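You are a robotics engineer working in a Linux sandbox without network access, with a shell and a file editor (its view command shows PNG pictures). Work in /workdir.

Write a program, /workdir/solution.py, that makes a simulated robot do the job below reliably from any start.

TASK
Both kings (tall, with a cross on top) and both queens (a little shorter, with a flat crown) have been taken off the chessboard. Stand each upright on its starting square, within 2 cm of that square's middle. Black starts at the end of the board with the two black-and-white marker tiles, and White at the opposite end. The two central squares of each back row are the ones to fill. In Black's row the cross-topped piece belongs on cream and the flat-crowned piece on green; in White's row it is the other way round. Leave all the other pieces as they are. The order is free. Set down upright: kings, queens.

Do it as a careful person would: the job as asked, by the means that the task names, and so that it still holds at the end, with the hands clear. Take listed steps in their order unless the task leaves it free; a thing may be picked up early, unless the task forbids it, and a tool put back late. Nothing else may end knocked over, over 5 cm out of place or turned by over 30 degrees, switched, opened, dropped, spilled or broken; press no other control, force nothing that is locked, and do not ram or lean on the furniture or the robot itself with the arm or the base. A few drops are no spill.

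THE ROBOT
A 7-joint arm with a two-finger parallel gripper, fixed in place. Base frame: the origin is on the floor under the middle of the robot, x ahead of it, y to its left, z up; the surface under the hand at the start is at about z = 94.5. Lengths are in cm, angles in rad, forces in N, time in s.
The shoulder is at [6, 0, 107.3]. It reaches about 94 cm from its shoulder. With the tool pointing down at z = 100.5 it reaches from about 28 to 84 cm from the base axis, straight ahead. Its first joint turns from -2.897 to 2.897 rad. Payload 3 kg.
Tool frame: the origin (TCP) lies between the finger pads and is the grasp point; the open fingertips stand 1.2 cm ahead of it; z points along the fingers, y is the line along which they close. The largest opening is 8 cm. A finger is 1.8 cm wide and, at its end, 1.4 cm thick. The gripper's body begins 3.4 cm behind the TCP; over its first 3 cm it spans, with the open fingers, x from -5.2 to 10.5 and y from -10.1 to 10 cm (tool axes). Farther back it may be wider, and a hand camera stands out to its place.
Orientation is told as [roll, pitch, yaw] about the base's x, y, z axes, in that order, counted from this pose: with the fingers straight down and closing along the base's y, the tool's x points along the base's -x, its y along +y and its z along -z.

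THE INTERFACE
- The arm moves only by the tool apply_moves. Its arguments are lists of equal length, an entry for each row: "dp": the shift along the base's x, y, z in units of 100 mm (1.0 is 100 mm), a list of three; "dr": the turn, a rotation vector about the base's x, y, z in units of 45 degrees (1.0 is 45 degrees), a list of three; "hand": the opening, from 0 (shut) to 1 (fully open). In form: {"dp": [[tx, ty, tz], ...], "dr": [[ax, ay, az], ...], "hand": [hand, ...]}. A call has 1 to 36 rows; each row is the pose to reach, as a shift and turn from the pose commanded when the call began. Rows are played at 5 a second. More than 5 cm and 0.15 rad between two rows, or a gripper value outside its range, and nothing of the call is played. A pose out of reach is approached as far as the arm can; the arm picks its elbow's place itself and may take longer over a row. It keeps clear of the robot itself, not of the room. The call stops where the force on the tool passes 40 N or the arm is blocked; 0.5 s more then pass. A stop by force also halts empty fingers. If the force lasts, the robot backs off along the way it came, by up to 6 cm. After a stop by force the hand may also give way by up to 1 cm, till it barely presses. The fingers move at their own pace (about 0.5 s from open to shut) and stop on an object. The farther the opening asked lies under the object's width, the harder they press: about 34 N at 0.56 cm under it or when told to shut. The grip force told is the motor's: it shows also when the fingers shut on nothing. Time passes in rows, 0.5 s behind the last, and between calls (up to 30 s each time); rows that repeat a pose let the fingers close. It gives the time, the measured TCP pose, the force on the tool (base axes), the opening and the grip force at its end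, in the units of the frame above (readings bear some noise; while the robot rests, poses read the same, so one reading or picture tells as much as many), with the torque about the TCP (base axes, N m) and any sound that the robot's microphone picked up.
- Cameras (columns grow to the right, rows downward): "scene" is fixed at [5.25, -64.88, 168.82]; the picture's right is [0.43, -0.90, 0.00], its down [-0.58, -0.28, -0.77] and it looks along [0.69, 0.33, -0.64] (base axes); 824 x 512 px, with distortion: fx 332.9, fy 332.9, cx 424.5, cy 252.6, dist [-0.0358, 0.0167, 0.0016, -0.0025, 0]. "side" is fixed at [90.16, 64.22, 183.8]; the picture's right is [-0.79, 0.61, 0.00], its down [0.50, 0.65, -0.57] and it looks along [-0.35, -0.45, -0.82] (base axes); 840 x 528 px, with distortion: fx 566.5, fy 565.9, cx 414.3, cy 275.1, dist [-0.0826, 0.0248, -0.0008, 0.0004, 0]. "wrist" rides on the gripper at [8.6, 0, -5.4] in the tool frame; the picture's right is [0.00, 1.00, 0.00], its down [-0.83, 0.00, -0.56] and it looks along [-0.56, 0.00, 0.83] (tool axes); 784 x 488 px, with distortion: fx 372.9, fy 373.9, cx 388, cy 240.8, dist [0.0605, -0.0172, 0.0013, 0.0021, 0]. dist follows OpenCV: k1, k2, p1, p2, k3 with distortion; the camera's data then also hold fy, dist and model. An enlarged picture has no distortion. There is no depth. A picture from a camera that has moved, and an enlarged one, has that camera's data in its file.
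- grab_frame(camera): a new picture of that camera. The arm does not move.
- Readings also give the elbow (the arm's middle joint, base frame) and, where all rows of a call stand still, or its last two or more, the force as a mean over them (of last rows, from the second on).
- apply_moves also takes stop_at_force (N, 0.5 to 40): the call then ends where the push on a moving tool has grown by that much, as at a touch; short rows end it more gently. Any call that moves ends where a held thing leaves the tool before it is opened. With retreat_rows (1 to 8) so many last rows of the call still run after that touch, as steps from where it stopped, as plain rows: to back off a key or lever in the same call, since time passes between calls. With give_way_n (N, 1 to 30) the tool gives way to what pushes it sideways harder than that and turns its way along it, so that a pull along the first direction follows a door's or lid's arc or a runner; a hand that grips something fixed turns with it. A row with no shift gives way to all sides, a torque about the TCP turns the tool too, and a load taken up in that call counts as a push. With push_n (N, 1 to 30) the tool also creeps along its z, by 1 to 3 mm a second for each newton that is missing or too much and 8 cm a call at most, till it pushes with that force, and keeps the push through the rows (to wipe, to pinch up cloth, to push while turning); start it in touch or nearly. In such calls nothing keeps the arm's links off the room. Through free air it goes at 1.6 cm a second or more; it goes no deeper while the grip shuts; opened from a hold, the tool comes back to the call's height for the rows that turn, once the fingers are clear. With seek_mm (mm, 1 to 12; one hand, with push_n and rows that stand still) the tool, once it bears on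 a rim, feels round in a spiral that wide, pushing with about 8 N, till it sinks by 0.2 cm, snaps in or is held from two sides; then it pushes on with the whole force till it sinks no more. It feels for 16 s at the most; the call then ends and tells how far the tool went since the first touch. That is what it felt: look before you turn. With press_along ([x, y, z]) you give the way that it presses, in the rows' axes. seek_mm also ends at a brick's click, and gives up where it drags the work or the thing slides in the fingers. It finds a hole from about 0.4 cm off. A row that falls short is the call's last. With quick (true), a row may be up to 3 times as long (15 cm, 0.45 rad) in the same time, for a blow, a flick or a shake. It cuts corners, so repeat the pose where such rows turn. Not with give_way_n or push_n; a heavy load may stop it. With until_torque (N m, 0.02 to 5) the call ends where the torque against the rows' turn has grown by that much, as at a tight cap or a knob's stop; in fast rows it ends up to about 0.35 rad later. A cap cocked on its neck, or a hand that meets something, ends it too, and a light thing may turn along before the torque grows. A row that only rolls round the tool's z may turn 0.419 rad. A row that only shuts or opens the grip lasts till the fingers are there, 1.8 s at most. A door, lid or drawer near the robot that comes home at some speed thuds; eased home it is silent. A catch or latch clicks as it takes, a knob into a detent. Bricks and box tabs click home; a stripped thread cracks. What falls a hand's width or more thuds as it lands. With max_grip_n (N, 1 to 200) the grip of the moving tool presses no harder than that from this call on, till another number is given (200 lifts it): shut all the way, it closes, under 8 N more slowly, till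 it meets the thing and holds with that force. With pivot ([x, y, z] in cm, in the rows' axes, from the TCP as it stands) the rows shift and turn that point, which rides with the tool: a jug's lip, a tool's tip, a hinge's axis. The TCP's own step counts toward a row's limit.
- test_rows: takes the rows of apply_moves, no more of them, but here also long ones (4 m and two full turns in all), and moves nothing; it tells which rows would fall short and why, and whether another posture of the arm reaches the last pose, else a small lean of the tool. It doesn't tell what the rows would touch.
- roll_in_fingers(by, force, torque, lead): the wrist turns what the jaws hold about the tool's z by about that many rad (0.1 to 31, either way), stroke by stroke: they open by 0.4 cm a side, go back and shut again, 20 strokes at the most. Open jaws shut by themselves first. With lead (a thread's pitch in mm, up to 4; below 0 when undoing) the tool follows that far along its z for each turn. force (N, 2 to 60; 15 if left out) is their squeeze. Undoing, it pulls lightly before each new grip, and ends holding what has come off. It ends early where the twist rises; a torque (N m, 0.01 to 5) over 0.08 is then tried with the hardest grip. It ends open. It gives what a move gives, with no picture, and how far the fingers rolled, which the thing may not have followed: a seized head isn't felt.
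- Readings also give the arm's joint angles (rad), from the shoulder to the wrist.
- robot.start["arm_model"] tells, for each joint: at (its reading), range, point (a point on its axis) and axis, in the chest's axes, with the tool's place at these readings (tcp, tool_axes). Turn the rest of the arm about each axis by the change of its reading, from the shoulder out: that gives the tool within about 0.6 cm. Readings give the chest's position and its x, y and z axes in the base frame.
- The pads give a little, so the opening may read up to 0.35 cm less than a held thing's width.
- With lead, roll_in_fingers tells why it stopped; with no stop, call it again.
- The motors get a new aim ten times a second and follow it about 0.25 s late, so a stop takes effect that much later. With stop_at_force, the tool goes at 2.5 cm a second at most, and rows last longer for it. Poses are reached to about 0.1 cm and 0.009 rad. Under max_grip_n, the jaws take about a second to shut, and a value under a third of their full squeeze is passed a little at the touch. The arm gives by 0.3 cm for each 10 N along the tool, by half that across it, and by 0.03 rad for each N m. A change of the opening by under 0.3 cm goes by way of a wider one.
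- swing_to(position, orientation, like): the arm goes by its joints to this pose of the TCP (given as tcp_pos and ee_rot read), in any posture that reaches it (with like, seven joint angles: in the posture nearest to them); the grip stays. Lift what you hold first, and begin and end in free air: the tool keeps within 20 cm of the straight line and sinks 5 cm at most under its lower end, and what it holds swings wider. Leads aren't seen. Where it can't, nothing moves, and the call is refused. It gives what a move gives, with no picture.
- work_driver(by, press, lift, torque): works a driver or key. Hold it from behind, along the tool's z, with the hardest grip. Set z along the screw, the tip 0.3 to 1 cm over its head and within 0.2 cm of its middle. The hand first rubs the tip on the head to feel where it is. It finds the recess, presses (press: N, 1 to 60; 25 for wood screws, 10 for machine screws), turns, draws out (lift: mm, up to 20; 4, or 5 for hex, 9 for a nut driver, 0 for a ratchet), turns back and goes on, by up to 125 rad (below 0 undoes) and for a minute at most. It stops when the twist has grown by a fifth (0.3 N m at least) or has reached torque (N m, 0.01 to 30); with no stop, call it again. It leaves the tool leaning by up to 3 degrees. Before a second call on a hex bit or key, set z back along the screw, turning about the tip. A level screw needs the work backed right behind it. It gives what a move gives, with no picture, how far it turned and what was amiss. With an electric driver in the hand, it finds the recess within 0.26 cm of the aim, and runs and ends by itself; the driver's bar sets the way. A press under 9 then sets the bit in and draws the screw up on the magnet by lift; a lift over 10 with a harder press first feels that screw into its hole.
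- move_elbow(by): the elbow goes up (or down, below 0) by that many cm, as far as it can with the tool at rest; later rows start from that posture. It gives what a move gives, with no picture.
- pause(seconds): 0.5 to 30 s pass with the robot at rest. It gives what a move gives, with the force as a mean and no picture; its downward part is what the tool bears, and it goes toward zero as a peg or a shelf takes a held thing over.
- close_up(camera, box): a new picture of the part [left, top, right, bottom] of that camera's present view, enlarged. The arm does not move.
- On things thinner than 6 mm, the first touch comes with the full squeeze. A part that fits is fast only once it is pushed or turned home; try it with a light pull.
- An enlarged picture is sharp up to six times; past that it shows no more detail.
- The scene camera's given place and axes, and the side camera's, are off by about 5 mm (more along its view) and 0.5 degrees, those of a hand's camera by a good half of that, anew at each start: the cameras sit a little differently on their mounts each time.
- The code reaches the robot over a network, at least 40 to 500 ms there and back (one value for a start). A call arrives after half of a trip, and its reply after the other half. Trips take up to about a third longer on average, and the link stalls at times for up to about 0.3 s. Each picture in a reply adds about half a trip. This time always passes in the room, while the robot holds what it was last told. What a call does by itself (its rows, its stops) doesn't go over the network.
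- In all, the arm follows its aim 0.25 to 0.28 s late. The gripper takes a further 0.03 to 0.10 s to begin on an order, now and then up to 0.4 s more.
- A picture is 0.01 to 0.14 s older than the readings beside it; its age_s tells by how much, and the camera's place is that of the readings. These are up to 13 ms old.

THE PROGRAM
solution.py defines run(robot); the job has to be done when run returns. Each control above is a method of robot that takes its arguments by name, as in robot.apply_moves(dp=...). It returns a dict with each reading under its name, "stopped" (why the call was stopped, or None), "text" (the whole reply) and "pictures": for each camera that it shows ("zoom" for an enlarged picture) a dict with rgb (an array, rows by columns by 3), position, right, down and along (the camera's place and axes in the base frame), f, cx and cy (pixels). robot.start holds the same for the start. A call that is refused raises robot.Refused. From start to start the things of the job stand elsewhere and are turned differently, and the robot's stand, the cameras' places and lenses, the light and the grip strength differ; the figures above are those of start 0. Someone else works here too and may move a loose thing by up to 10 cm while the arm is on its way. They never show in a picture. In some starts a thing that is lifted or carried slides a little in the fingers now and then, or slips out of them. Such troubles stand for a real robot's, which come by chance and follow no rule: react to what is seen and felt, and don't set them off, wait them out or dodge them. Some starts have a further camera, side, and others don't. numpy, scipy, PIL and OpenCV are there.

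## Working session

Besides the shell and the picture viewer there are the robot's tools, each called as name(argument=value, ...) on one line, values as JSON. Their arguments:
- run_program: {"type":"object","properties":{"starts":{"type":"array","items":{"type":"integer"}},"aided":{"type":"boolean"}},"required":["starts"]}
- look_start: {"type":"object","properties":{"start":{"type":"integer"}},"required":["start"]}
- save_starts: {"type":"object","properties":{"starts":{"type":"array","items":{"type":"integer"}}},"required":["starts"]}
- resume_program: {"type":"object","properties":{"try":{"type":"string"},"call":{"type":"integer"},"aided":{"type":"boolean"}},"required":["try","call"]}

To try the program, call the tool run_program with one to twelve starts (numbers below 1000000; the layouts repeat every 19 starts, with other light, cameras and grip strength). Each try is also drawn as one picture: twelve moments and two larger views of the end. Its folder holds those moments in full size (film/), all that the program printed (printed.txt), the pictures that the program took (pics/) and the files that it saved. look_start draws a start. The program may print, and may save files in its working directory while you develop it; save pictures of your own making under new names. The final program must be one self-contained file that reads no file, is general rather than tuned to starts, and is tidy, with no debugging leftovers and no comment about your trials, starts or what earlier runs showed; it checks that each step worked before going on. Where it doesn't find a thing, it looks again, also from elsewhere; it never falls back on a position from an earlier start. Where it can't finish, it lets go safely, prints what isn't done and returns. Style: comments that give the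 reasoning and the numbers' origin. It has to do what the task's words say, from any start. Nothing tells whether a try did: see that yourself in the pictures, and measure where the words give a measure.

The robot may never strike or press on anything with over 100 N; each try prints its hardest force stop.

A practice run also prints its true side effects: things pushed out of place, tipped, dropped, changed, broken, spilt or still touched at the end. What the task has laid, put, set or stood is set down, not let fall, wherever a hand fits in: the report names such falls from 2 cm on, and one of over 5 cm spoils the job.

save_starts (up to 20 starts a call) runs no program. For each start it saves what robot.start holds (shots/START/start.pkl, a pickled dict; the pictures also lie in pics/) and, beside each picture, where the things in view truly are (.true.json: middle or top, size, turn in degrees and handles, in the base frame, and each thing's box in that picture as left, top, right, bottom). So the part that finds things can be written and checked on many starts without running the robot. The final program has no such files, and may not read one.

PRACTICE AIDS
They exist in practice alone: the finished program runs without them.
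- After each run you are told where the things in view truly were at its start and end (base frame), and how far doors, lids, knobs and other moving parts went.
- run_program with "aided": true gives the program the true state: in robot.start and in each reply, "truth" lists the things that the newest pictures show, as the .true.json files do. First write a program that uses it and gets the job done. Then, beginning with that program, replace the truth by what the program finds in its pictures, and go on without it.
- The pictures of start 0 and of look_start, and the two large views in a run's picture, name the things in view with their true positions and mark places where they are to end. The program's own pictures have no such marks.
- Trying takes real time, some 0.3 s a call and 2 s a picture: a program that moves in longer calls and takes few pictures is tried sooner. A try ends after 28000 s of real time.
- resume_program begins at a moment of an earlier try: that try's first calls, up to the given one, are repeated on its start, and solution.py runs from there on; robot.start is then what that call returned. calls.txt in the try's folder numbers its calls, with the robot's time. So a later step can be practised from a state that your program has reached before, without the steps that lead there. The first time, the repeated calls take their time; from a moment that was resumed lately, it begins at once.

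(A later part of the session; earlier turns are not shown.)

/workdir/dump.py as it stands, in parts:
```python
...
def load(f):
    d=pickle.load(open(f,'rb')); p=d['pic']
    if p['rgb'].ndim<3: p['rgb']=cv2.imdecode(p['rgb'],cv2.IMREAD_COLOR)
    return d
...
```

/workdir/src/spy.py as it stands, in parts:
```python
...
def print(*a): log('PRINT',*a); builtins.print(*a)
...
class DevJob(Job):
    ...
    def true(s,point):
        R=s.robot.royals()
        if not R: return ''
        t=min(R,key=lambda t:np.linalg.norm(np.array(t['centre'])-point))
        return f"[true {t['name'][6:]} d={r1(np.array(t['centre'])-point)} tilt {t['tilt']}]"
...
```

save_starts(starts=[600001,600002,600003,600004,600005,600006,600007,600008,600009,600010,600011,600012,600013,600014,600015,600016,600017,600018,600019,600020])

```text
shots/600001: start.pkl, pics/000_scene.true.json, pics/000_wrist.true.json, pics/000_side.true.json
shots/600002: start.pkl, pics/000_scene.true.json, pics/000_wrist.true.json, pics/000_side.true.json
shots/600003: start.pkl, pics/000_scene.true.json, pics/000_wrist.true.json, pics/000_side.true.json
shots/600004: start.pkl, pics/000_scene.true.json, pics/000_wrist.true.json, pics/000_side.true.json
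shots/600005: start.pkl, pics/000_scene.true.json, pics/000_wrist.true.json, pics/000_side.true.json
shots/600006: start.pkl, pics/000_scene.true.json, pics/000_wrist.true.json, pics/000_side.true.json
shots/600007: start.pkl, pics/000_scene.true.json, pics/000_wrist.true.json, pics/000_side.true.json
shots/600008: start.pkl, pics/000_scene.true.json, pics/000_wrist.true.json, pics/000_side.true.json
shots/600009: start.pkl, pics/000_scene.true.json, pics/000_wrist.true.json, pics/000_side.true.json
shots/600010: start.pkl, pics/000_scene.true.json, pics/000_wrist.true.json, pics/000_side.true.json
shots/600011: start.pkl, pics/000_scene.true.json, pics/000_wrist.true.json, pics/000_side.true.json
shots/600012: start.pkl, pics/000_scene.true.json, pics/000_wrist.true.json, pics/000_side.true.json
shots/600013: start.pkl, pics/000_scene.true.json, pics/000_wrist.true.json, pics/000_side.true.json
shots/600014: start.pkl, pics/000_scene.true.json, pics/000_wrist.true.json, pics/000_side.true.json
shots/600015: start.pkl, pics/000_scene.true.json, pics/000_wrist.true.json, pics/000_side.true.json
shots/600016: start.pkl, pics/000_scene.true.json, pics/000_wrist.true.json, pics/000_side.true.json
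shots/600017: start.pkl, pics/000_scene.true.json, pics/000_wrist.true.json, pics/000_side.true.json
shots/600018: start.pkl, pics/000_scene.true.json, pics/000_wrist.true.json, pics/000_side.true.json
shots/600019: start.pkl, pics/000_scene.true.json, pics/000_wrist.true.json, pics/000_side.true.json
shots/600020: start.pkl, pics/000_scene.true.json, pics/000_wrist.true.json, pics/000_side.true.json
```

save_starts(starts=[600021,600022,600023,600024,600025,600026,600027,600028,600029,600030,600031,600032,600033,600034,600035,600036,600037,600038,600039,600040])

```text
shots/600021: start.pkl, pics/000_scene.true.json, pics/000_wrist.true.json, pics/000_side.true.json
shots/600022: start.pkl, pics/000_scene.true.json, pics/000_wrist.true.json, pics/000_side.true.json
shots/600023: start.pkl, pics/000_scene.true.json, pics/000_wrist.true.json, pics/000_side.true.json
shots/600024: start.pkl, pics/000_scene.true.json, pics/000_wrist.true.json, pics/000_side.true.json
shots/600025: start.pkl, pics/000_scene.true.json, pics/000_wrist.true.json, pics/000_side.true.json
shots/600026: start.pkl, pics/000_scene.true.json, pics/000_wrist.true.json, pics/000_side.true.json
shots/600027: start.pkl, pics/000_scene.true.json, pics/000_wrist.true.json, pics/000_side.true.json
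shots/600028: start.pkl, pics/000_scene.true.json, pics/000_wrist.true.json, pics/000_side.true.json
shots/600029: start.pkl, pics/000_scene.true.json, pics/000_wrist.true.json, pics/000_side.true.json
shots/600030: start.pkl, pics/000_scene.true.json, pics/000_wrist.true.json, pics/000_side.true.json
shots/600031: start.pkl, pics/000_scene.true.json, pics/000_wrist.true.json, pics/000_side.true.json
shots/600032: start.pkl, pics/000_scene.true.json, pics/000_wrist.true.json, pics/000_side.true.json
shots/600033: start.pkl, pics/000_scene.true.json, pics/000_wrist.true.json, pics/000_side.true.json
shots/600034: start.pkl, pics/000_scene.true.json, pics/000_wrist.true.json, pics/000_side.true.json
shots/600035: start.pkl, pics/000_scene.true.json, pics/000_wrist.true.json, pics/000_side.true.json
shots/600036: start.pkl, pics/000_scene.true.json, pics/000_wrist.true.json, pics/000_side.true.json
shots/600037: start.pkl, pics/000_scene.true.json, pics/000_wrist.true.json, pics/000_side.true.json
shots/600038: start.pkl, pics/000_scene.true.json, pics/000_wrist.true.json, pics/000_side.true.json
shots/600039: start.pkl, pics/000_scene.true.json, pics/000_wrist.true.json, pics/000_side.true.json
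shots/600040: start.pkl, pics/000_scene.true.json, pics/000_wrist.true.json, pics/000_side.true.json
```

save_starts(starts=[600041,600042,600043,600044,600045,600046,600047,600048,600049,600050,600051,600052,600053,600054,600055,600056,600057,600058,600059,163336])

```text
shots/600041: start.pkl, pics/000_scene.true.json, pics/000_wrist.true.json, pics/000_side.true.json
shots/600042: start.pkl, pics/000_scene.true.json, pics/000_wrist.true.json, pics/000_side.true.json
shots/600043: start.pkl, pics/000_scene.true.json, pics/000_wrist.true.json, pics/000_side.true.json
shots/600044: start.pkl, pics/000_scene.true.json, pics/000_wrist.true.json, pics/000_side.true.json
shots/600045: start.pkl, pics/000_scene.true.json, pics/000_wrist.true.json, pics/000_side.true.json
shots/600046: start.pkl, pics/000_scene.true.json, pics/000_wrist.true.json, pics/000_side.true.json
shots/600047: start.pkl, pics/000_scene.true.json, pics/000_wrist.true.json, pics/000_side.true.json
shots/600048: start.pkl, pics/000_scene.true.json, pics/000_wrist.true.json, pics/000_side.true.json
shots/600049: start.pkl, pics/000_scene.true.json, pics/000_wrist.true.json, pics/000_side.true.json
shots/600050: start.pkl, pics/000_scene.true.json, pics/000_wrist.true.json, pics/000_side.true.json
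shots/600051: start.pkl, pics/000_scene.true.json, pics/000_wrist.true.json, pics/000_side.true.json
shots/600052: start.pkl, pics/000_scene.true.json, pics/000_wrist.true.json, pics/000_side.true.json
shots/600053: start.pkl, pics/000_scene.true.json, pics/000_wrist.true.json, pics/000_side.true.json
shots/600054: start.pkl, pics/000_scene.true.json, pics/000_wrist.true.json, pics/000_side.true.json
shots/600055: start.pkl, pics/000_scene.true.json, pics/000_wrist.true.json, pics/000_side.true.json
shots/600056: start.pkl, pics/000_scene.true.json, pics/000_wrist.true.json, pics/000_side.true.json
shots/600057: start.pkl, pics/000_scene.true.json, pics/000_wrist.true.json, pics/000_side.true.json
shots/600058: start.pkl, pics/000_scene.true.json, pics/000_wrist.true.json, pics/000_side.true.json
shots/600059: start.pkl, pics/000_scene.true.json, pics/000_wrist.true.json, pics/000_side.true.json
shots/163336: start.pkl, pics/000_scene.true.json, pics/000_wrist.true.json, pics/000_side.true.json
```

```bash
cd /workdir && cat > t44.py <<'E'
import glob,json,cv2,numpy as np
rows=[]
for n in list(range(600001,600060))+[163336]:
    im=cv2.imread(f'shots/{n}/pics/000_scene.png').astype(float); w=cv2.imread(f'shots/{n}/pics/000_wrist.png').astype(np.float32)
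    j=json.load(open(f'shots/{n}/pics/000_scene.json')); T=json.load(open(f'shots/{n}/pics/000_scene.true.json'))
    T=T if isinstance(T,list) else T.get('things',T)
    R=np.array([j[k] for k in('right','down','along')]); lv=[]
    for t in T:
        if t['name'] in('chess king','chess queen'):
            P=np.array([[t['centre'][0]+5*np.cos(a),t['centre'][1]+5*np.sin(a),94.5] for a in np.arange(0,6.2,.4)])
            l=(P-j['position'])@R.T; px=(l[:,:2]/l[:,2:]*j['f']+[j['cx'],j['cy']]).astype(int)
            px=np.clip(px,0,np.array(im.shape[1::-1])-1); lv.append(np.median(im[px[:,1],px[:,0]].mean(-1)))
    g=w.mean(-1); noise=np.median(np.abs(g-cv2.GaussianBlur(g,(0,0),1.5)))
    sharp=np.percentile(np.abs(cv2.Laplacian(g,cv2.CV_32F)),99.5)/np.percentile(np.abs(cv2.Laplacian(cv2.GaussianBlur(g,(0,0),2),cv2.CV_32F)),99.5)
    rows.append((n,n%19,round(np.mean(lv or [np.nan])),round(float(g.mean())),round(float(noise),2),round(float(sharp),1)))
for k,name in ((2,'table'),(3,'wrist mean'),(4,'noise'),(5,'sharp')):
    s=sorted(rows,key=lambda r:r[k]); print(name,'low',s[:5],'\n   high',s[-3:])
print(rows[-1])
E
python3 t44.py
```

```text
table low [(600024, 4, 44, 92, 0.84, 9.8), (600056, 17, 58, 105, 0.52, 8.0), (600022, 2, 59, 97, 0.74, 8.7), (600026, 6, 63, 123, 0.64, 7.3), (600053, 14, 63, 122, 0.75, 6.4)] 
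   high [(600055, 16, 131, 111, 0.67, 8.4), (600039, 0, 133, 113, 0.77, 5.6), (600020, 0, 136, 119, 0.54, 9.6)]
wrist mean low [(600005, 4, 80, 88, 0.8, 13.2), (600047, 8, 83, 90, 0.81, 12.5), (600024, 4, 44, 92, 0.84, 9.8), (600038, 18, 72, 94, 0.6, 6.1), (600041, 2, 69, 96, 0.73, 8.4)] 
   high [(600034, 14, 93, 127, 0.53, 7.9), (600054, 15, 96, 129, 0.72, 6.2), (600031, 11, 86, 131, 0.79, 3.4)]
noise low [(600013, 12, 79, 106, 0.51, 5.6), (600056, 17, 58, 105, 0.52, 8.0), (600034, 14, 93, 127, 0.53, 7.9), (600052, 13, 84, 107, 0.53, 9.1), (600020, 0, 136, 119, 0.54, 9.6)] 
   high [(600048, 9, 82, 126, 0.87, 6.4), (600058, 0, 84, 118, 0.89, 13.5), (600006, 5, 103, 115, 0.94, 6.1)]
sharp low [(600031, 11, 86, 131, 0.79, 3.4), (600002, 1, 106, 102, 0.62, 3.6), (600033, 13, 99, 116, 0.64, 3.6), (600030, 10, 104, 123, 0.82, 4.1), (600036, 16, 129, 115, 0.54, 4.2)] 
   high [(600008, 7, 103, 117, 0.64, 15.3), (600011, 10, 97, 104, 0.56, 15.4), (600032, 12, 97, 117, 0.62, 16.5)]
(163336, 12, 99, 118, 0.59, 6.8)
```

run_program(starts=[163336,96070,600024,600056,600022,600026,600031,600033,600006,600020,600038,600032], aided=true)

```text
start 163336: the program ran to its end; ended at 387 s after 174 calls; force stops 0; side effects: none; picture: runs/054_start163336/film.png
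truly, at the start (base frame, cm): chess king middle [92.3, -3.0, 99.3], turned 64.0 degrees; square e8 top [56.3, 52.8, 98.1], turned 1.0 degrees; chess queen middle [74.0, 10.0, 98.8], turned 0.0 degrees; square d8 top [52.4, 52.7, 98.1], turned 1.0 degrees; chess king middle [56.6, -13.4, 99.3], turned 61.0 degrees; square e1 top [56.8, 25.3, 98.1], turned 1.0 degrees; chess queen middle [37.8, -6.1, 98.8], turned -177.0 degrees; square d1 top [52.9, 25.2, 98.1], turned 1.0 degrees; top drawer middle [49.2, -13.6, 80.8], slid to 0.0 (shut 0.0, open 30.0)
truly, at the end (base frame, cm): chess king middle [56.4, 52.6, 102.9], turned 142.0 degrees; square e8 top [56.3, 52.8, 98.1], turned 1.0 degrees; chess queen middle [52.5, 52.5, 102.4], turned 131.0 degrees; square d8 top [52.4, 52.7, 98.1], turned 1.0 degrees; chess king middle [56.7, 25.4, 102.9], turned 22.0 degrees; square e1 top [56.8, 25.3, 98.1], turned 1.0 degrees; chess queen middle [52.8, 25.3, 102.4], turned 149.0 degrees; square d1 top [52.9, 25.2, 98.1], turned 1.0 degrees; chess pawn middle [48.7, 41.0, 101.1], turned -27.0 degrees; chess pawn middle [52.6, 44.9, 101.1], turned -158.0 degrees; chess knight middle [44.8, 52.4, 101.9], turned -50.0 degrees; chess pawn middle [44.9, 48.6, 101.1], turned -156.0 degrees; chess bishop middle [48.5, 52.7, 102.0], turned -37.0 degrees; chess pawn middle [52.8, 37.1, 101.1], turned -26.0 degrees; chess pawn middle [40.7, 48.5, 101.1], turned -16.0 degrees; chess pawn middle [56.3, 48.7, 101.1], turned -87.0 degrees
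truly, parts that move: top drawer slides from 0 (shut) to 300 (open) mm: 0 at the start, 0 to 0 on the way, 0 at the end; clock start key slides from 0 (shut) to 2 (open) mm: -0 at the start, -0 to -0 on the way, -0 at the end; clock lever turns from -4 (shut) to 4 (open) degrees: -3.5 at the start, -3.5 to -3.5 on the way, -3.5 at the end; clock reset key slides from 0 (shut) to 2 (open) mm: -0 at the start, -0 to -0 on the way, -0 at the end
Setback: the white king didn't come to rest (stopped in row 9: the force on the tool changed by as much as was asked; the commanded pose now lies on the row's line, as far along as the tool got).

start 96070: the program ran to its end; ended at 401 s after 182 calls; force stops 0; side effects: none; picture: runs/054_start96070/film.png
truly, at the start (base frame, cm): chess king middle [85.8, -2.9, 99.3], turned 93.0 degrees; square e8 top [61.5, 37.8, 98.1], turned 1.0 degrees; chess queen middle [91.5, -3.8, 98.8], turned -90.0 degrees; square d8 top [57.6, 37.7, 98.1], turned 1.0 degrees; chess king middle [82.0, -10.2, 99.3], turned 141.0 degrees; square e1 top [62.0, 10.3, 98.1], turned 1.0 degrees; chess queen middle [55.0, -5.0, 98.8], turned 0.0 degrees; square d1 top [58.1, 10.2, 98.1], turned 1.0 degrees; chess knight middle [50.0, 10.2, 101.9], turned 150.0 degrees; chess pawn middle [50.3, 14.0, 101.1], turned -176.0 degrees; chess pawn middle [54.1, 14.1, 101.1], turned -2.0 degrees; chess bishop middle [54.3, 10.2, 102.0], turned -179.0 degrees; chess pawn middle [58.0, 22.1, 101.1], turned -26.0 degrees; chess pawn middle [53.9, 26.0, 101.1], turned -27.0 degrees; chess pawn middle [46.2, 14.1, 101.1], turned -74.0 degrees; chess rook middle [46.3, 10.0, 101.7], turned -118.0 degrees
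truly, at the end (base frame, cm): chess king middle [61.5, 37.5, 102.9], turned -167.0 degrees; square e8 top [61.5, 37.8, 98.1], turned 1.0 degrees; chess queen middle [57.7, 37.4, 102.4], turned 93.0 degrees; square d8 top [57.6, 37.7, 98.1], turned 1.0 degrees; chess king middle [62.0, 10.3, 102.9], turned 60.0 degrees; square e1 top [62.0, 10.3, 98.1], turned 1.0 degrees; chess queen middle [57.9, 10.4, 102.4], turned -57.0 degrees; square d1 top [58.1, 10.2, 98.1], turned 1.0 degrees; chess knight middle [50.0, 37.4, 101.9], turned -50.0 degrees; chess pawn middle [50.1, 33.6, 101.1], turned -156.0 degrees; chess bishop middle [53.7, 37.7, 102.0], turned -37.0 degrees; chess pawn middle [53.9, 26.0, 101.1], turned -27.0 degrees; chess pawn middle [57.8, 29.9, 101.1], turned -158.0 degrees; chess rook middle [45.7, 37.5, 101.7], turned 90.0 degrees; chess pawn middle [45.9, 33.5, 101.1], turned -16.0 degrees; chess pawn middle [61.5, 33.7, 101.1], turned -87.0 degrees
truly, parts that move: clock start key slides from 0 (shut) to 2 (open) mm: -0 at the start, -0 to -0 on the way, -0 at the end; clock lever turns from -4 (shut) to 4 (open) degrees: -3.5 at the start, -3.5 to -3.5 on the way, -3.5 at the end; clock reset key slides from 0 (shut) to 2 (open) mm: -0 at the start, -0 to -0 on the way, -0 at the end

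start 600024: the program ran to its end; ended at 406 s after 168 calls; force stops 0; side effects: none; picture: runs/054_start600024/film.png
truly, at the start (base frame, cm): chess king middle [65.9, -58.9, 99.3], turned 161.0 degrees; square e8 top [80.3, -19.8, 98.1], turned -44.0 degrees; chess queen middle [61.3, -68.9, 98.8], turned 48.0 degrees; square d8 top [77.5, -17.1, 98.1], turned -44.0 degrees; chess king middle [32.5, -27.3, 99.3], turned 131.0 degrees; square e1 top [61.3, -39.6, 98.1], turned -44.0 degrees; chess queen middle [15.3, -32.0, 98.8], turned -66.0 degrees; square d1 top [58.4, -36.8, 98.1], turned -44.0 degrees; chess pawn middle [52.7, -25.8, 101.1], turned -119.0 degrees; chess rook middle [50.0, -28.7, 101.7], turned -163.0 degrees; chess knight middle [52.7, -31.2, 101.9], turned 105.0 degrees; chess pawn middle [55.6, -28.7, 101.1], turned 139.0 degrees; chess pawn middle [66.3, -11.7, 101.1], turned -61.0 degrees; chess rook middle [69.0, -8.8, 101.7], turned 45.0 degrees; chess pawn middle [58.4, -31.3, 101.1], turned -47.0 degrees; chess bishop middle [55.7, -34.2, 102.0], turned 136.0 degrees
truly, at the end (base frame, cm): chess king middle [80.2, -20.2, 102.9], turned -96.0 degrees; square e8 top [80.3, -19.8, 98.1], turned -44.0 degrees; chess queen middle [77.5, -17.4, 102.4], turned -170.0 degrees; square d8 top [77.5, -17.1, 98.1], turned -44.0 degrees; chess king middle [61.4, -39.4, 102.9], turned 96.0 degrees; square e1 top [61.3, -39.6, 98.1], turned -44.0 degrees; chess queen middle [58.4, -36.7, 102.4], turned -88.0 degrees; square d1 top [58.4, -36.8, 98.1], turned -44.0 degrees; chess knight middle [71.9, -11.9, 101.9], turned -95.0 degrees; chess rook middle [69.0, -8.8, 101.7], turned 45.0 degrees; chess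 pawn middle [69.3, -14.6, 101.1], turned 159.0 degrees; chess pawn middle [66.3, -11.7, 101.1], turned -61.0 degrees; chess bishop middle [74.8, -14.3, 102.0], turned -82.0 degrees; chess pawn middle [66.6, -22.8, 101.1], turned -72.0 degrees; chess pawn middle [72.1, -22.7, 101.1], turned 157.0 degrees; chess pawn middle [77.5, -22.6, 101.1], turned -132.0 degrees
truly, parts that move: top drawer slides from 0 (shut) to 300 (open) mm: 0 at the start, 0 to 0 on the way, 0 at the end; clock lever turns from -4 (shut) to 4 (open) degrees: -3.5 at the start, -3.5 to -3.5 on the way, -3.5 at the end; clock start key slides from 0 (shut) to 2 (open) mm: -0 at the start, -0 to -0 on the way, -0 at the end; clock reset key slides from 0 (shut) to 2 (open) mm: -0 at the start, -0 to -0 on the way, -0 at the end

start 600056: the program ran to its end; ended at 345 s after 164 calls; force stops 0; side effects: none; picture: runs/054_start600056/film.png
truly, at the start (base frame, cm): chess king middle [89.4, -10.1, 99.3], turned -89.0 degrees; square e8 top [58.6, 42.8, 98.1], turned 1.0 degrees; chess queen middle [83.5, -20.6, 98.8], turned -45.0 degrees; square d8 top [54.7, 42.7, 98.1], turned 1.0 degrees; chess king middle [56.0, -12.6, 99.3], turned 179.0 degrees; square e1 top [59.1, 15.3, 98.1], turned 1.0 degrees; chess queen middle [49.8, 3.9, 98.8], turned -74.0 degrees; square d1 top [55.2, 15.2, 98.1], turned 1.0 degrees; chess knight middle [47.1, 15.2, 101.9], turned 150.0 degrees; chess rook middle [43.4, 15.0, 101.7], turned -118.0 degrees; chess bishop middle [51.4, 15.2, 102.0], turned -179.0 degrees; chess pawn middle [43.3, 19.1, 101.1], turned -74.0 degrees; chess pawn middle [47.4, 19.0, 101.1], turned -176.0 degrees; chess bishop middle [63.0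, 15.4, 102.0], turned 81.0 degrees; chess pawn middle [51.2, 19.1, 101.1], turned -2.0 degrees
truly, at the end (base frame, cm): chess king middle [58.6, 42.4, 102.9], turned -103.0 degrees; square e8 top [58.6, 42.8, 98.1], turned 1.0 degrees; chess queen middle [54.9, 42.5, 102.4], turned 101.0 degrees; square d8 top [54.7, 42.7, 98.1], turned 1.0 degrees; chess king middle [59.0, 15.6, 102.9], turned 149.0 degrees; square e1 top [59.1, 15.3, 98.1], turned 1.0 degrees; chess queen middle [55.2, 15.3, 102.4], turned -152.0 degrees; square d1 top [55.2, 15.2, 98.1], turned 1.0 degrees; chess knight middle [47.1, 42.4, 101.9], turned -50.0 degrees; chess pawn middle [51.0, 31.0, 101.1], turned -27.0 degrees; chess pawn middle [47.2, 38.6, 101.1], turned -156.0 degrees; chess bishop middle [50.8, 42.7, 102.0], turned -37.0 degrees; chess pawn middle [54.9, 34.9, 101.1], turned -158.0 degrees; chess pawn middle [43.0, 38.5, 101.1], turned -16.0 degrees; chess rook middle [42.8, 42.5, 101.7], turned 90.0 degrees; chess pawn middle [58.6, 38.7, 101.1], turned -87.0 degrees
truly, parts that move: clock start key slides from 0 (shut) to 2 (open) mm: -0 at the start, -0 to -0 on the way, -0 at the end; clock lever turns from -4 (shut) to 4 (open) degrees: -3.5 at the start, -3.5 to -3.5 on the way, -3.5 at the end; clock reset key slides from 0 (shut) to 2 (open) mm: -0 at the start, -0 to -0 on the way, -0 at the end

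start 600022: the program ran to its end; ended at 435 s after 167 calls; force stops 0; side effects: none; picture: runs/054_start600022/film.png
truly, at the start (base frame, cm): chess king middle [99.6, 3.6, 99.3], turned -89.0 degrees; square e8 top [49.3, 42.8, 98.1], turned 1.0 degrees; chess queen middle [92.5, 4.5, 98.8], turned -35.0 degrees; square d8 top [45.4, 42.7, 98.1], turned 1.0 degrees; chess king middle [59.0, -21.8, 99.3], turned -81.0 degrees; square e1 top [49.8, 15.3, 98.1], turned 1.0 degrees; chess queen middle [61.6, -16.1, 98.8], turned -173.0 degrees; square d1 top [45.9, 15.2, 98.1], turned 1.0 degrees; chess bishop middle [42.1, 15.2, 102.0], turned -179.0 degrees; chess bishop middle [53.7, 15.4, 102.0], turned 81.0 degrees; chess knight middle [37.8, 15.2, 101.9], turned 150.0 degrees; chess pawn middle [41.9, 19.1, 101.1], turned -2.0 degrees; chess knight middle [53.7, 23.3, 101.9], turned 60.0 degrees; chess pawn middle [53.8, 19.3, 101.1], turned -169.0 degrees; chess pawn middle [38.1, 19.0, 101.1], turned -176.0 degrees; chess rook middle [34.1, 15.0, 101.7], turned -118.0 degrees
truly, at the end (base frame, cm): chess king middle [49.3, 42.5, 102.9], turned -89.0 degrees; square e8 top [49.3, 42.8, 98.1], turned 1.0 degrees; chess queen middle [45.7, 42.5, 102.4], turned 90.0 degrees; square d8 top [45.4, 42.7, 98.1], turned 1.0 degrees; chess king middle [49.8, 15.6, 102.9], turned -99.0 degrees; square e1 top [49.8, 15.3, 98.1], turned 1.0 degrees; chess queen middle [45.8, 15.5, 102.4], turned 149.0 degrees; square d1 top [45.9, 15.2, 98.1], turned 1.0 degrees; chess pawn middle [41.7, 31.0, 101.1], turned -27.0 degrees; chess pawn middle [45.6, 34.9, 101.1], turned -158.0 degrees; chess knight middle [37.8, 42.4, 101.9],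 turned -50.0 degrees; chess pawn middle [37.9, 38.6, 101.1], turned -156.0 degrees; chess bishop middle [41.5, 42.7, 102.0], turned -37.0 degrees; chess pawn middle [33.7, 38.5, 101.1], turned -16.0 degrees; chess pawn middle [45.8, 27.1, 101.1], turned -26.0 degrees; chess pawn middle [49.3, 38.7, 101.1], turned -87.0 degrees
truly, parts that move: clock lever turns from -4 (shut) to 4 (open) degrees: -3.5 at the start, -3.5 to -3.5 on the way, -3.5 at the end; clock start key slides from 0 (shut) to 2 (open) mm: -0 at the start, -0 to -0 on the way, -0 at the end; clock reset key slides from 0 (shut) to 2 (open) mm: -0 at the start, -0 to -0 on the way, -0 at the end; top drawer slides from 0 (shut) to 300 (open) mm: 0 at the start, 0 to 0 on the way, 0 at the end

start 600026: the program ran to its end; ended at 444 s after 180 calls; force stops 0; side effects: none; picture: runs/054_start600026/film.png
truly, at the start (base frame, cm): chess king middle [85.8, -2.9, 99.3], turned 93.0 degrees; square e8 top [61.5, 37.8, 98.1], turned 1.0 degrees; chess queen middle [91.5, -3.8, 98.8], turned -90.0 degrees; square d8 top [57.6, 37.7, 98.1], turned 1.0 degrees; chess king middle [82.0, -10.2, 99.3], turned 141.0 degrees; square e1 top [62.0, 10.3, 98.1], turned 1.0 degrees; chess queen middle [55.0, -5.0, 98.8], turned 0.0 degrees; square d1 top [58.1, 10.2, 98.1], turned 1.0 degrees; chess rook middle [46.3, 10.0, 101.7], turned -118.0 degrees; chess knight middle [50.0, 10.2, 101.9], turned 150.0 degrees; chess bishop middle [54.3, 10.2, 102.0], turned -179.0 degrees; chess pawn middle [46.2, 14.1, 101.1], turned -74.0 degrees; chess pawn middle [50.3, 14.0, 101.1], turned -176.0 degrees; chess pawn middle [54.1, 14.1, 101.1], turned -2.0 degrees; chess bishop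 middle [65.9, 10.4, 102.0], turned 81.0 degrees; chess pawn middle [66.0, 14.3, 101.1], turned -169.0 degrees
truly, at the end (base frame, cm): chess king middle [61.5, 37.5, 102.9], turned -167.0 degrees; square e8 top [61.5, 37.8, 98.1], turned 1.0 degrees; chess queen middle [57.8, 37.5, 102.4], turned 93.0 degrees; square d8 top [57.6, 37.7, 98.1], turned 1.0 degrees; chess king middle [62.0, 10.6, 102.9], turned 43.0 degrees; square e1 top [62.0, 10.3, 98.1], turned 1.0 degrees; chess queen middle [58.1, 10.5, 102.4], turned -58.0 degrees; square d1 top [58.1, 10.2, 98.1], turned 1.0 degrees; chess knight middle [50.0, 37.4, 101.9], turned -50.0 degrees; chess pawn middle [50.1, 33.6, 101.1], turned -156.0 degrees; chess bishop middle [53.7, 37.7, 102.0], turned -37.0 degrees; chess pawn middle [53.9, 26.0, 101.1], turned -27.0 degrees; chess pawn middle [57.8, 29.9, 101.1], turned -158.0 degrees; chess rook middle [45.7, 37.5, 101.7], turned 90.0 degrees; chess pawn middle [45.9, 33.5, 101.1], turned -16.0 degrees; chess pawn middle [61.5, 33.7, 101.1], turned -87.0 degrees
truly, parts that move: clock start key slides from 0 (shut) to 2 (open) mm: -0 at the start, -0 to -0 on the way, -0 at the end; clock lever turns from -4 (shut) to 4 (open) degrees: -3.5 at the start, -3.5 to -3.5 on the way, -3.5 at the end; clock reset key slides from 0 (shut) to 2 (open) mm: -0 at the start, -0 to -0 on the way, -0 at the end

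start 600031: the program ran to its end; ended at 393 s after 158 calls; force stops 0; side effects: none; picture: runs/054_start600031/film.png
truly, at the start (base frame, cm): chess king middle [77.4, 9.5, 99.3], turned 175.0 degrees; square e8 top [73.3, 47.8, 98.1], turned 1.0 degrees; chess queen middle [81.0, -14.8, 98.8], turned -10.0 degrees; square d8 top [69.4, 47.7, 98.1], turned 1.0 degrees; chess king middle [83.8, -2.6, 99.3], turned -89.0 degrees; square e1 top [73.8, 20.3, 98.1], turned 1.0 degrees; chess queen middle [53.7, 0.7, 98.8], turned -92.0 degrees; square d1 top [69.9, 20.2, 98.1], turned 1.0 degrees; chess pawn middle [57.7, 43.5, 101.1], turned -16.0 degrees; chess rook middle [57.5, 47.5, 101.7], turned 90.0 degrees; chess knight middle [61.8, 47.4, 101.9], turned -50.0 degrees; chess pawn middle [61.9, 43.6, 101.1], turned -156.0 degrees; chess pawn middle [58.0, 24.1, 101.1], turned -74.0 degrees; chess rook middle [58.1, 20.0, 101.7], turned -118.0 degrees; chess pawn middle [65.7, 36.0, 101.1], turned -27.0 degrees; chess pawn middle [62.1, 24.0, 101.1], turned -176.0 degrees
truly, at the end (base frame, cm): chess king middle [73.3, 47.4, 102.9], turned -157.0 degrees; square e8 top [73.3, 47.8, 98.1], turned 1.0 degrees; chess queen middle [69.5, 47.4, 102.4], turned 125.0 degrees; square d8 top [69.4, 47.7, 98.1], turned 1.0 degrees; chess king middle [73.7, 20.4, 102.9], turned -130.0 degrees; square e1 top [73.8, 20.3, 98.1], turned 1.0 degrees; chess queen middle [69.8, 20.3, 102.4], turned -135.0 degrees; square d1 top [69.9, 20.2, 98.1], turned 1.0 degrees; chess knight middle [61.8, 20.2, 101.9], turned 150.0 degrees; chess bishop middle [66.1, 20.2, 102.0], turned -179.0 degrees; chess rook middle [58.1, 20.0, 101.7],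 turned -118.0 degrees; chess pawn middle [62.1, 24.0, 101.1], turned -176.0 degrees; chess pawn middle [65.9, 24.1, 101.1], turned -2.0 degrees; chess pawn middle [58.0, 24.1, 101.1], turned -74.0 degrees; chess bishop middle [77.7, 20.4, 102.0], turned 81.0 degrees; chess pawn middle [77.8, 24.3, 101.1], turned -169.0 degrees
truly, parts that move: top drawer slides from 0 (shut) to 300 (open) mm: 0 at the start, 0 to 0 on the way, 0 at the end; clock start key slides from 0 (shut) to 2 (open) mm: -0 at the start, -0 to -0 on the way, -0 at the end; clock reset key slides from 0 (shut) to 2 (open) mm: -0 at the start, -0 to -0 on the way, -0 at the end

start 600033: the program ran to its end; ended at 378 s after 155 calls; force stops 0; side effects: none; picture: runs/054_start600033/film.png
truly, at the start (base frame, cm): chess king middle [98.1, -5.5, 99.3], turned 155.0 degrees; square e8 top [75.5, 52.8, 98.1], turned 1.0 degrees; chess queen middle [54.4, -0.1, 98.8], turned 91.0 degrees; square d8 top [71.6, 52.7, 98.1], turned 1.0 degrees; chess king middle [74.6, 2.2, 99.3], turned 126.0 degrees; square e1 top [76.0, 25.3, 98.1], turned 1.0 degrees; chess queen middle [51.1, 6.4, 98.8], turned 0.0 degrees; square d1 top [72.1, 25.2, 98.1], turned 1.0 degrees; chess rook middle [60.3, 25.0, 101.7], turned -118.0 degrees; chess pawn middle [60.2, 29.1, 101.1], turned -74.0 degrees; chess knight middle [64.0, 25.2, 101.9], turned 150.0 degrees; chess pawn middle [64.3, 29.0, 101.1], turned -176.0 degrees; chess bishop middle [68.3, 25.2, 102.0], turned -179.0 degrees; chess pawn middle [68.1, 29.1, 101.1], turned -2.0 degrees
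truly, at the end (base frame, cm): chess king middle [75.4, 52.5, 102.9], turned -119.0 degrees; square e8 top [75.5, 52.8, 98.1], turned 1.0 degrees; chess queen middle [71.7, 52.5, 102.4], turned 166.0 degrees; square d8 top [71.6, 52.7, 98.1], turned 1.0 degrees; chess king middle [76.0, 25.6, 102.9], turned 82.0 degrees; square e1 top [76.0, 25.3, 98.1], turned 1.0 degrees; chess queen middle [71.9, 25.6, 102.4], turned -71.0 degrees; square d1 top [72.1, 25.2, 98.1], turned 1.0 degrees; chess knight middle [64.0, 52.4, 101.9], turned -50.0 degrees; chess pawn middle [64.1, 48.6, 101.1], turned -156.0 degrees; chess pawn middle [67.9, 41.0, 101.1], turned -27.0 degrees; chess pawn middle [59.9, 48.5, 101.1], turned -16.0 degrees; chess rook middle [59.7, 52.5, 101.7], turned 90.0 degrees; chess bishop middle [67.7, 52.7, 102.0], turned -37.0 degrees; chess pawn middle [71.8, 44.9, 101.1], turned -158.0 degrees; chess pawn middle [72.0, 37.1, 101.1], turned -26.0 degrees
truly, parts that move: top drawer slides from 0 (shut) to 300 (open) mm: 0 at the start, 0 to 0 on the way, 0 at the end; clock start key slides from 0 (shut) to 2 (open) mm: -0 at the start, -0 to -0 on the way, -0 at the end; clock lever turns from -4 (shut) to 4 (open) degrees: -3.5 at the start, -3.5 to -3.5 on the way, -3.5 at the end; clock reset key slides from 0 (shut) to 2 (open) mm: -0 at the start, -0 to -0 on the way, -0 at the end

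start 600006: the program ran to its end; ended at 331 s after 161 calls; force stops 0; side effects: none; picture: runs/054_start600006/film.png
truly, at the start (base frame, cm): chess king middle [57.1, -63.8, 99.3], turned 147.0 degrees; square e8 top [81.5, -14.0, 98.1], turned -44.0 degrees; chess queen middle [68.7, -54.3, 98.8], turned 59.0 degrees; square d8 top [78.7, -11.3, 98.1], turned -44.0 degrees; chess king middle [24.2, -36.9, 99.3], turned -65.0 degrees; square e1 top [62.4, -33.7, 98.1], turned -44.0 degrees; chess queen middle [29.8, -28.9, 98.8], turned -137.0 degrees; square d1 top [59.6, -31.0, 98.1], turned -44.0 degrees; chess pawn middle [67.5, -5.9, 101.1], turned -61.0 degrees; chess rook middle [70.2, -2.9, 101.7], turned 45.0 degrees; chess knight middle [73.1, -6.0, 101.9], turned -95.0 degrees; chess pawn middle [70.5, -8.8, 101.1], turned 159.0 degrees; chess pawn middle [53.9, -19.9, 101.1], turned -119.0 degrees; chess rook middle [51.2, -22.9, 101.7], turned -163.0 degrees; chess pawn middle [67.8, -16.9, 101.1], turned -72.0 degrees; chess bishop middle [75.9, -8.5, 102.0], turned -82.0 degrees
truly, at the end (base frame, cm): chess king middle [81.8, -14.2, 102.9], turned -111.0 degrees; square e8 top [81.5, -14.0, 98.1], turned -44.0 degrees; chess queen middle [78.7, -11.6, 102.4], turned 153.0 degrees; square d8 top [78.7, -11.3, 98.1], turned -44.0 degrees; chess king middle [62.6, -33.6, 102.9], turned -92.0 degrees; square e1 top [62.4, -33.7, 98.1], turned -44.0 degrees; chess queen middle [59.7, -30.8, 102.4], turned 169.0 degrees; square d1 top [59.6, -31.0, 98.1], turned -44.0 degrees; chess knight middle [53.8, -25.3, 101.9], turned 105.0 degrees; chess bishop middle [56.9, -28.3, 102.0], turned 136.0 degrees; chess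 rook middle [51.2, -22.9, 101.7], turned -163.0 degrees; chess pawn middle [56.8, -22.8, 101.1], turned 139.0 degrees; chess pawn middle [59.6, -25.5, 101.1], turned -47.0 degrees; chess pawn middle [53.9, -19.9, 101.1], turned -119.0 degrees; chess bishop middle [65.3, -36.4, 102.0], turned 36.0 degrees; chess pawn middle [68.1, -33.7, 101.1], turned 146.0 degrees
truly, parts that move: top drawer slides from 0 (shut) to 300 (open) mm: 0 at the start, 0 to 0 on the way, 0 at the end; middle drawer slides from 0 (shut) to 300 (open) mm: 0 at the start, 0 to 0 on the way, 0 at the end; clock lever turns from -4 (shut) to 4 (open) degrees: -3.5 at the start, -3.5 to -3.5 on the way, -3.5 at the end; clock start key slides from 0 (shut) to 2 (open) mm: -0 at the start, -0 to -0 on the way, -0 at the end; clock reset key slides from 0 (shut) to 2 (open) mm: -0 at the start, -0 to -0 on the way, -0 at the end

start 600020: the program ran to its end; ended at 311 s after 143 calls; force stops 0; side effects: none; picture: runs/054_start600020/film.png
truly, at the start (base frame, cm): chess king middle [65.0, 1.5, 99.3], turned 122.0 degrees; square e8 top [63.9, 52.1, 98.1], turned 1.0 degrees; chess queen middle [85.9, -6.6, 98.8], turned -3.0 degrees; square d8 top [60.0, 52.0, 98.1], turned 1.0 degrees; chess king middle [43.5, 1.6, 99.3], turned 5.0 degrees; square e1 top [64.4, 24.6, 98.1], turned 1.0 degrees; chess queen middle [53.9, -0.5, 98.8], turned 154.0 degrees; square d1 top [60.5, 24.5, 98.1], turned 1.0 degrees
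truly, at the end (base frame, cm): chess king middle [63.8, 51.9, 102.9], turned -152.0 degrees; square e8 top [63.9, 52.1, 98.1], turned 1.0 degrees; chess queen middle [60.3, 51.9, 102.4], turned 117.0 degrees; square d8 top [60.0, 52.0, 98.1], turned 1.0 degrees; chess king middle [64.3, 24.8, 102.9], turned -43.0 degrees; square e1 top [64.4, 24.6, 98.1], turned 1.0 degrees; chess queen middle [60.5, 24.8, 102.4], turned 120.0 degrees; square d1 top [60.5, 24.5, 98.1], turned 1.0 degrees; chess knight middle [52.4, 24.5, 101.9], turned 150.0 degrees; chess bishop middle [56.7, 24.5, 102.0], turned -179.0 degrees; chess rook middle [48.7, 24.3, 101.7], turned -118.0 degrees; chess pawn middle [56.5, 28.4, 101.1], turned -2.0 degrees; chess pawn middle [52.7, 28.3, 101.1], turned -176.0 degrees; chess pawn middle [48.6, 28.4, 101.1], turned -74.0 degrees; chess bishop middle [68.3, 24.7, 102.0], turned 81.0 degrees; chess pawn middle [68.4, 28.6, 101.1], turned -169.0 degrees
truly, parts that move: clock start key slides from 0 (shut) to 2 (open) mm: -0 at the start, -0 to -0 on the way, -0 at the end; clock reset key slides from 0 (shut) to 2 (open) mm: -0 at the start, -0 to -0 on the way, -0 at the end; clock lever turns from -4 (shut) to 4 (open) degrees: -3.5 at the start, -3.5 to -3.5 on the way, -3.5 at the end

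start 600038: the program ran to its end; ended at 326 s after 144 calls; force stops 0; side effects: none; picture: runs/054_start600038/film.png
truly, at the start (base frame, cm): chess king middle [89.8, 10.9, 99.3], turned 0.0 degrees; chess queen middle [95.6, 4.8, 98.8], turned -145.0 degrees; square d8 top [60.9, 56.5, 98.1], turned 1.0 degrees; chess king middle [69.8, -4.7, 99.3], turned 81.0 degrees; square e1 top [65.3, 29.1, 98.1], turned 1.0 degrees; chess queen middle [40.6, 9.8, 98.8], turned 160.0 degrees; square d1 top [61.3, 29.0, 98.1], turned 1.0 degrees; chess rook middle [49.6, 28.8, 101.7], turned -118.0 degrees; chess knight middle [53.2, 29.0, 101.9], turned 150.0 degrees; chess bishop middle [57.5, 29.0, 102.0], turned -179.0 degrees; chess pawn middle [49.5, 32.9, 101.1], turned -74.0 degrees; chess pawn middle [53.6, 32.8, 101.1], turned -176.0 degrees; chess pawn middle [57.4, 32.9, 101.1], turned -2.0 degrees; chess bishop middle [69.2, 29.2, 102.0], turned 81.0 degrees; chess pawn middle [69.3, 33.1, 101.1], turned -169.0 degrees; chess knight middle [69.2, 37.1, 101.9], turned 60.0 degrees
truly, at the end (base frame, cm): chess king middle [64.8, 56.3, 102.9], turned 36.0 degrees; square e8 top [64.8, 56.6, 98.1], turned 1.0 degrees; chess queen middle [61.0, 56.2, 102.4], turned -27.0 degrees; square d8 top [60.9, 56.5, 98.1], turned 1.0 degrees; chess king middle [65.2, 29.4, 102.9], turned 36.0 degrees; square e1 top [65.3, 29.1, 98.1], turned 1.0 degrees; chess queen middle [61.3, 29.3, 102.4], turned 97.0 degrees; square d1 top [61.3, 29.0, 98.1], turned 1.0 degrees; chess pawn middle [57.2, 44.8, 101.1], turned -27.0 degrees; chess pawn middle [61.0, 48.7, 101.1], turned -158.0 degrees; chess knight middle [53.3, 56.2, 101.9],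 turned -50.0 degrees; chess pawn middle [53.3, 52.4, 101.1], turned -156.0 degrees; chess bishop middle [57.0, 56.5, 102.0], turned -37.0 degrees; chess pawn middle [49.2, 52.3, 101.1], turned -16.0 degrees; chess pawn middle [61.2, 40.9, 101.1], turned -26.0 degrees; chess rook middle [49.0, 56.3, 101.7], turned 90.0 degrees
truly, parts that move: top drawer slides from 0 (shut) to 300 (open) mm: 0 at the start, 0 to 0 on the way, 0 at the end; clock start key slides from 0 (shut) to 2 (open) mm: -0 at the start, -0 to -0 on the way, -0 at the end; clock lever turns from -4 (shut) to 4 (open) degrees: -3.5 at the start, -3.5 to -3.5 on the way, -3.5 at the end; clock reset key slides from 0 (shut) to 2 (open) mm: -0 at the start, -0 to -0 on the way, -0 at the end

start 600032: the program ran to its end; ended at 393 s after 155 calls; force stops 0; side effects: none; picture: runs/054_start600032/film.png
truly, at the start (base frame, cm): chess king middle [92.3, -3.0, 99.3], turned 64.0 degrees; square e8 top [56.3, 52.8, 98.1], turned 1.0 degrees; chess queen middle [74.0, 10.0, 98.8], turned 0.0 degrees; square d8 top [52.4, 52.7, 98.1], turned 1.0 degrees; chess king middle [56.6, -13.4, 99.3], turned 61.0 degrees; square e1 top [56.8, 25.3, 98.1], turned 1.0 degrees; chess queen middle [37.8, -6.1, 98.8], turned -177.0 degrees; square d1 top [52.9, 25.2, 98.1], turned 1.0 degrees; chess knight middle [44.8, 25.2, 101.9], turned 150.0 degrees; chess bishop middle [49.1, 25.2, 102.0], turned -179.0 degrees; chess rook middle [41.1, 25.0, 101.7], turned -118.0 degrees; chess bishop middle [60.7, 25.4, 102.0], turned 81.0 degrees; chess pawn middle [48.9, 29.1, 101.1], turned -2.0 degrees; chess pawn middle [45.1, 29.0, 101.1], turned -176.0 degrees; chess pawn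 middle [41.0, 29.1, 101.1], turned -74.0 degrees; chess pawn middle [60.8, 29.3, 101.1], turned -169.0 degrees
truly, at the end (base frame, cm): chess king middle [56.5, 52.5, 102.9], turned 141.0 degrees; square e8 top [56.3, 52.8, 98.1], turned 1.0 degrees; chess queen middle [52.8, 52.5, 102.4], turned 130.0 degrees; square d8 top [52.4, 52.7, 98.1], turned 1.0 degrees; chess king middle [56.8, 25.6, 102.9], turned 42.0 degrees; square e1 top [56.8, 25.3, 98.1], turned 1.0 degrees; chess queen middle [52.7, 25.5, 102.4], turned 148.0 degrees; square d1 top [52.9, 25.2, 98.1], turned 1.0 degrees; chess pawn middle [48.7, 41.0, 101.1], turned -27.0 degrees; chess pawn middle [52.6, 44.9, 101.1], turned -158.0 degrees; chess knight middle [44.8, 52.4, 101.9], turned -50.0 degrees; chess pawn middle [44.9, 48.6, 101.1], turned -156.0 degrees; chess bishop middle [48.5, 52.7, 102.0], turned -37.0 degrees; chess pawn middle [52.8, 37.1, 101.1], turned -26.0 degrees; chess pawn middle [56.3, 48.7, 101.1], turned -87.0 degrees; chess pawn middle [40.7, 48.5, 101.1], turned -16.0 degrees
truly, parts that move: top drawer slides from 0 (shut) to 300 (open) mm: 0 at the start, 0 to 0 on the way, 0 at the end; clock lever turns from -4 (shut) to 4 (open) degrees: -3.5 at the start, -3.5 to -3.5 on the way, -3.5 at the end; clock start key slides from 0 (shut) to 2 (open) mm: -0 at the start, -0 to -0 on the way, -0 at the end; clock reset key slides from 0 (shut) to 2 (open) mm: -0 at the start, -0 to -0 on the way, -0 at the end
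```

```bash
cd /workdir; sed -n 3,45p runs/054_start163336/log.txt | cut -c1-150 | grep -v "carried"; grep PLAN runs/054_start96070/log.txt | cut -c1-90; cat runs/054_*/log.txt | grep -o -E "(confirm|examine).* s=[0-9.]+" | awk '{print $NF, $1}' | sort | head -6 | tr '\n' ';'
```

```text
  examine s15 [37.6, -6.6, 94.5]  0.80 -> white queen [37.8, -6.1, 94.5]  s=0.91 [true queen d=[0.0, 0.0, 0.0] tilt 0]
  examine s17 [56.2, -13.8, 94.5]  0.76 -> white king [56.6, -13.4, 94.5]  s=0.87 [true king d=[-0.0, 0.0, -0.0] tilt 0]
  examine s19 [74.2, 9.6, 94.5]  0.64 -> black queen [74.0, 10.0, 94.5]  s=0.76 [true queen d=[0.0, -0.0, 0.0] tilt 0]
  examine s21 [91.9, -3.3, 94.5]  0.57 -> black king [92.3, -3.0, 94.5]  s=0.51 [true king d=[0.0, -0.0, -0.0] tilt 0]
PLAN white queen 32.4 -> [52.8, 25.4, 98.1] 53.2 [6.8, 0.0] [1.6, 1.5] 6.5s #48 t=95.8
  taken w 1.44 [true queen d=[-0.1, -0.1, 0.0] tilt 0] #54 t=114.1
  release at [0.0, -0.1, -0.0] w 1.45 F [-0.4, -0.7, 0.0] [true queen d=[-0.1, 0.0, -0.0] tilt 0] dq [-0.57, -0.01, 0.57, 0.01, 0.02, -0.01, -0.02] q4
  put [true queen d=[-0.0, -0.1, -0.2] tilt 0] #62 t=138.9
  confirm s25 x1 white queen [52.9, 25.3, 98.1]  s=0.91 [true queen d=[-0.1, -0.0, 0.0] tilt 0]
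  confirm s26 x1 white king [56.7, -13.5, 94.5]  s=0.87 [true king d=[-0.1, 0.1, -0.0] tilt 0]
  confirm s27 x1 black queen [74.1, 9.9, 94.5]  s=0.76 [true queen d=[-0.1, 0.1, 0.0] tilt 0]
  confirm s28 x2 black king [92.2, -3.0, 94.5]  s=0.51 [true king d=[0.1, 0.0, -0.0] tilt 0]
PLAN white king 52.4 -> [56.7, 25.4, 98.1] 56.8 [6.7, 0.0] [1.6, 1.5] 2.0s #73 t=152.7
  taken w 1.66 [true king d=[0.0, 0.0, 0.1] tilt 1] #78 t=164.6
PRINT Setback: the white king didn't come to rest (stopped in row 9: the force on the tool changed by as much as was asked; the commanded pose now lie
  release at [-0.0, -0.0, 2.3] w 1.68 F [-0.7, 0.5, 0.8] [true king d=[-0.2, 0.1, -1.6] tilt 4] dq [0.07, -0.03, -0.07, -0.03, -0.0, 0.06, 0.0] q4 2.1
  put [true king d=[-0.1, 0.3, 0.3] tilt 0] #89 t=202.3
  confirm s33 x1 white king [56.5, -13.1, 94.5]  s=0.87 [true king d=[-0.0, 0.0, -0.0] tilt 0]
  confirm s34 x1 black queen [74.1, 10.0, 94.5]  s=0.76 [true queen d=[-0.1, -0.0, 0.0] tilt 0]
  confirm s35 x2 black king [92.3, -3.0, 94.5]  s=0.51 [true king d=[0.0, -0.0, -0.0] tilt 0]
PLAN white king 52.2 -> [56.7, 25.4, 98.1] 56.8 [6.7, 0.0] [1.6, 1.2] 2.1s #98 t=213.9
  taken w 1.66 [true king d=[0.1, -0.1, 0.1] tilt 0] #103 t=225.9
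  release at [-0.1, -0.0, 0.0] w 1.66 F [-1.1, 0.2, 0.1] [true king d=[-0.1, -0.1, 0.7] tilt 1] dq [-0.35, 0.0, 0.36, 0.0, -0.04, 0.0, 0.02] q4 2.03
  put [true king d=[-0.0, -0.0, 0.3] tilt 0] #112 t=251.4
  confirm s39 x1 white king [56.6, 25.3, 98.1]  s=0.87 [true king d=[0.1, 0.1, -0.0] tilt 0]
  confirm s40 x1 black queen [74.1, 10.1, 94.5]  s=0.76 [true queen d=[-0.1, -0.1, 0.0] tilt 0]
  confirm s41 x1 black king [92.0, -3.0, 94.5]  s=0.54 [true king d=[0.3, -0.0, -0.0] tilt 0]
PLAN black king 86.1 HOP [78.0, -2.5, 94.5] 72.0 [6.7, 30.0] [1.2, 1.2] 2.4s #119 t=258.4
  taken w 1.65 [true king d=[0.0, 0.1, 0.1] tilt 0] #126 t=274.4
  release at [-0.0, 0.1, 0.0] w 1.65 F [0.0, -0.1, 0.6] [true king d=[-0.0, 0.0, 0.7] tilt 0] dq [0.04, -0.0, -0.04, 0.0, 0.03, -0.0, -0.02] q4 1.805
  hopped [true king d=[0.0, 0.1, 0.3] tilt 0] #130 t=288.8
  confirm s43 x1 black queen [74.1, 10.0, 94.5]  s=0.76 [true queen d=[-0.1, -0.0, 0.0] tilt 0]
  confirm s44 x1 black king [77.8, -2.4, 94.5]  s=0.55 [true king d=[0.2, 0.0, -0.0] tilt 0]
PLAN black king 71.8 -> [56.3, 52.5, 98.1] 72.7 [6.7, 0.0] [1.6, 0.5] 2.0s #136 t=296.9
  taken w 1.65 [true king d=[-0.0, 0.0, 0.1] tilt 1] #141 t=309.6
  release at [0.0, 0.1, 0.0] w 1.65 F [-0.8, 0.0, -0.2] [true king d=[0.0, 0.0, 0.8] tilt 1] dq [-0.25, 0.03, 0.36, -0.01, -0.22, 0.02, 0.11] q4 1.253
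  put [true king d=[0.1, 0.1, 0.3] tilt 0] #148 t=333.4
  confirm s47 x1 black king [56.3, 52.5, 98.1]  s=0.78 [true king d=[0.1, 0.1, -0.0] tilt 0]
PLAN white queen 49.3 -> [58.1, 10.4, 98.1] 53.1 [6.8, 0.0] [1.6, 1.5] 6.9s #49 t=93.7
PLAN black king 79.8 HOP [69.7, -6.4, 94.5] 64.0 [6.7, 20.0] [1.3, 1.3] 2.4s #70 t=143.2
PLAN white king 76.7 HOP [76.7, -13.5, 94.5] 72.0 [6.7, -10.0] [1.5, 1.5] 2.7s #88 t=182.7
PLAN white king 72.0 -> [62.0, 10.4, 98.1] 56.9 [6.7, 0.0] [1.6, 1.5] 4.2s #105 t=214.3
PLAN black queen 85.6 HOP [76.4, -15.1, 94.5] 72.0 [6.8, 25.0] [1.3, 1.3] 2.4s #126 t=262.
PLAN black queen 72.1 -> [57.6, 37.4, 98.1] 63.7 [6.8, 0.0] [1.6, 1.5] 2.1s #142 t=302.8
PLAN black king 64.0 -> [61.5, 37.5, 98.1] 67.0 [6.7, 0.0] [1.6, 0.4] 1.0s #160 t=354.8
PLAN none #174 t=392.7
s=0.51 confirm;s=0.51 confirm;s=0.51 examine;s=0.54 confirm;s=0.55 confirm;s=0.60 confirm;
```

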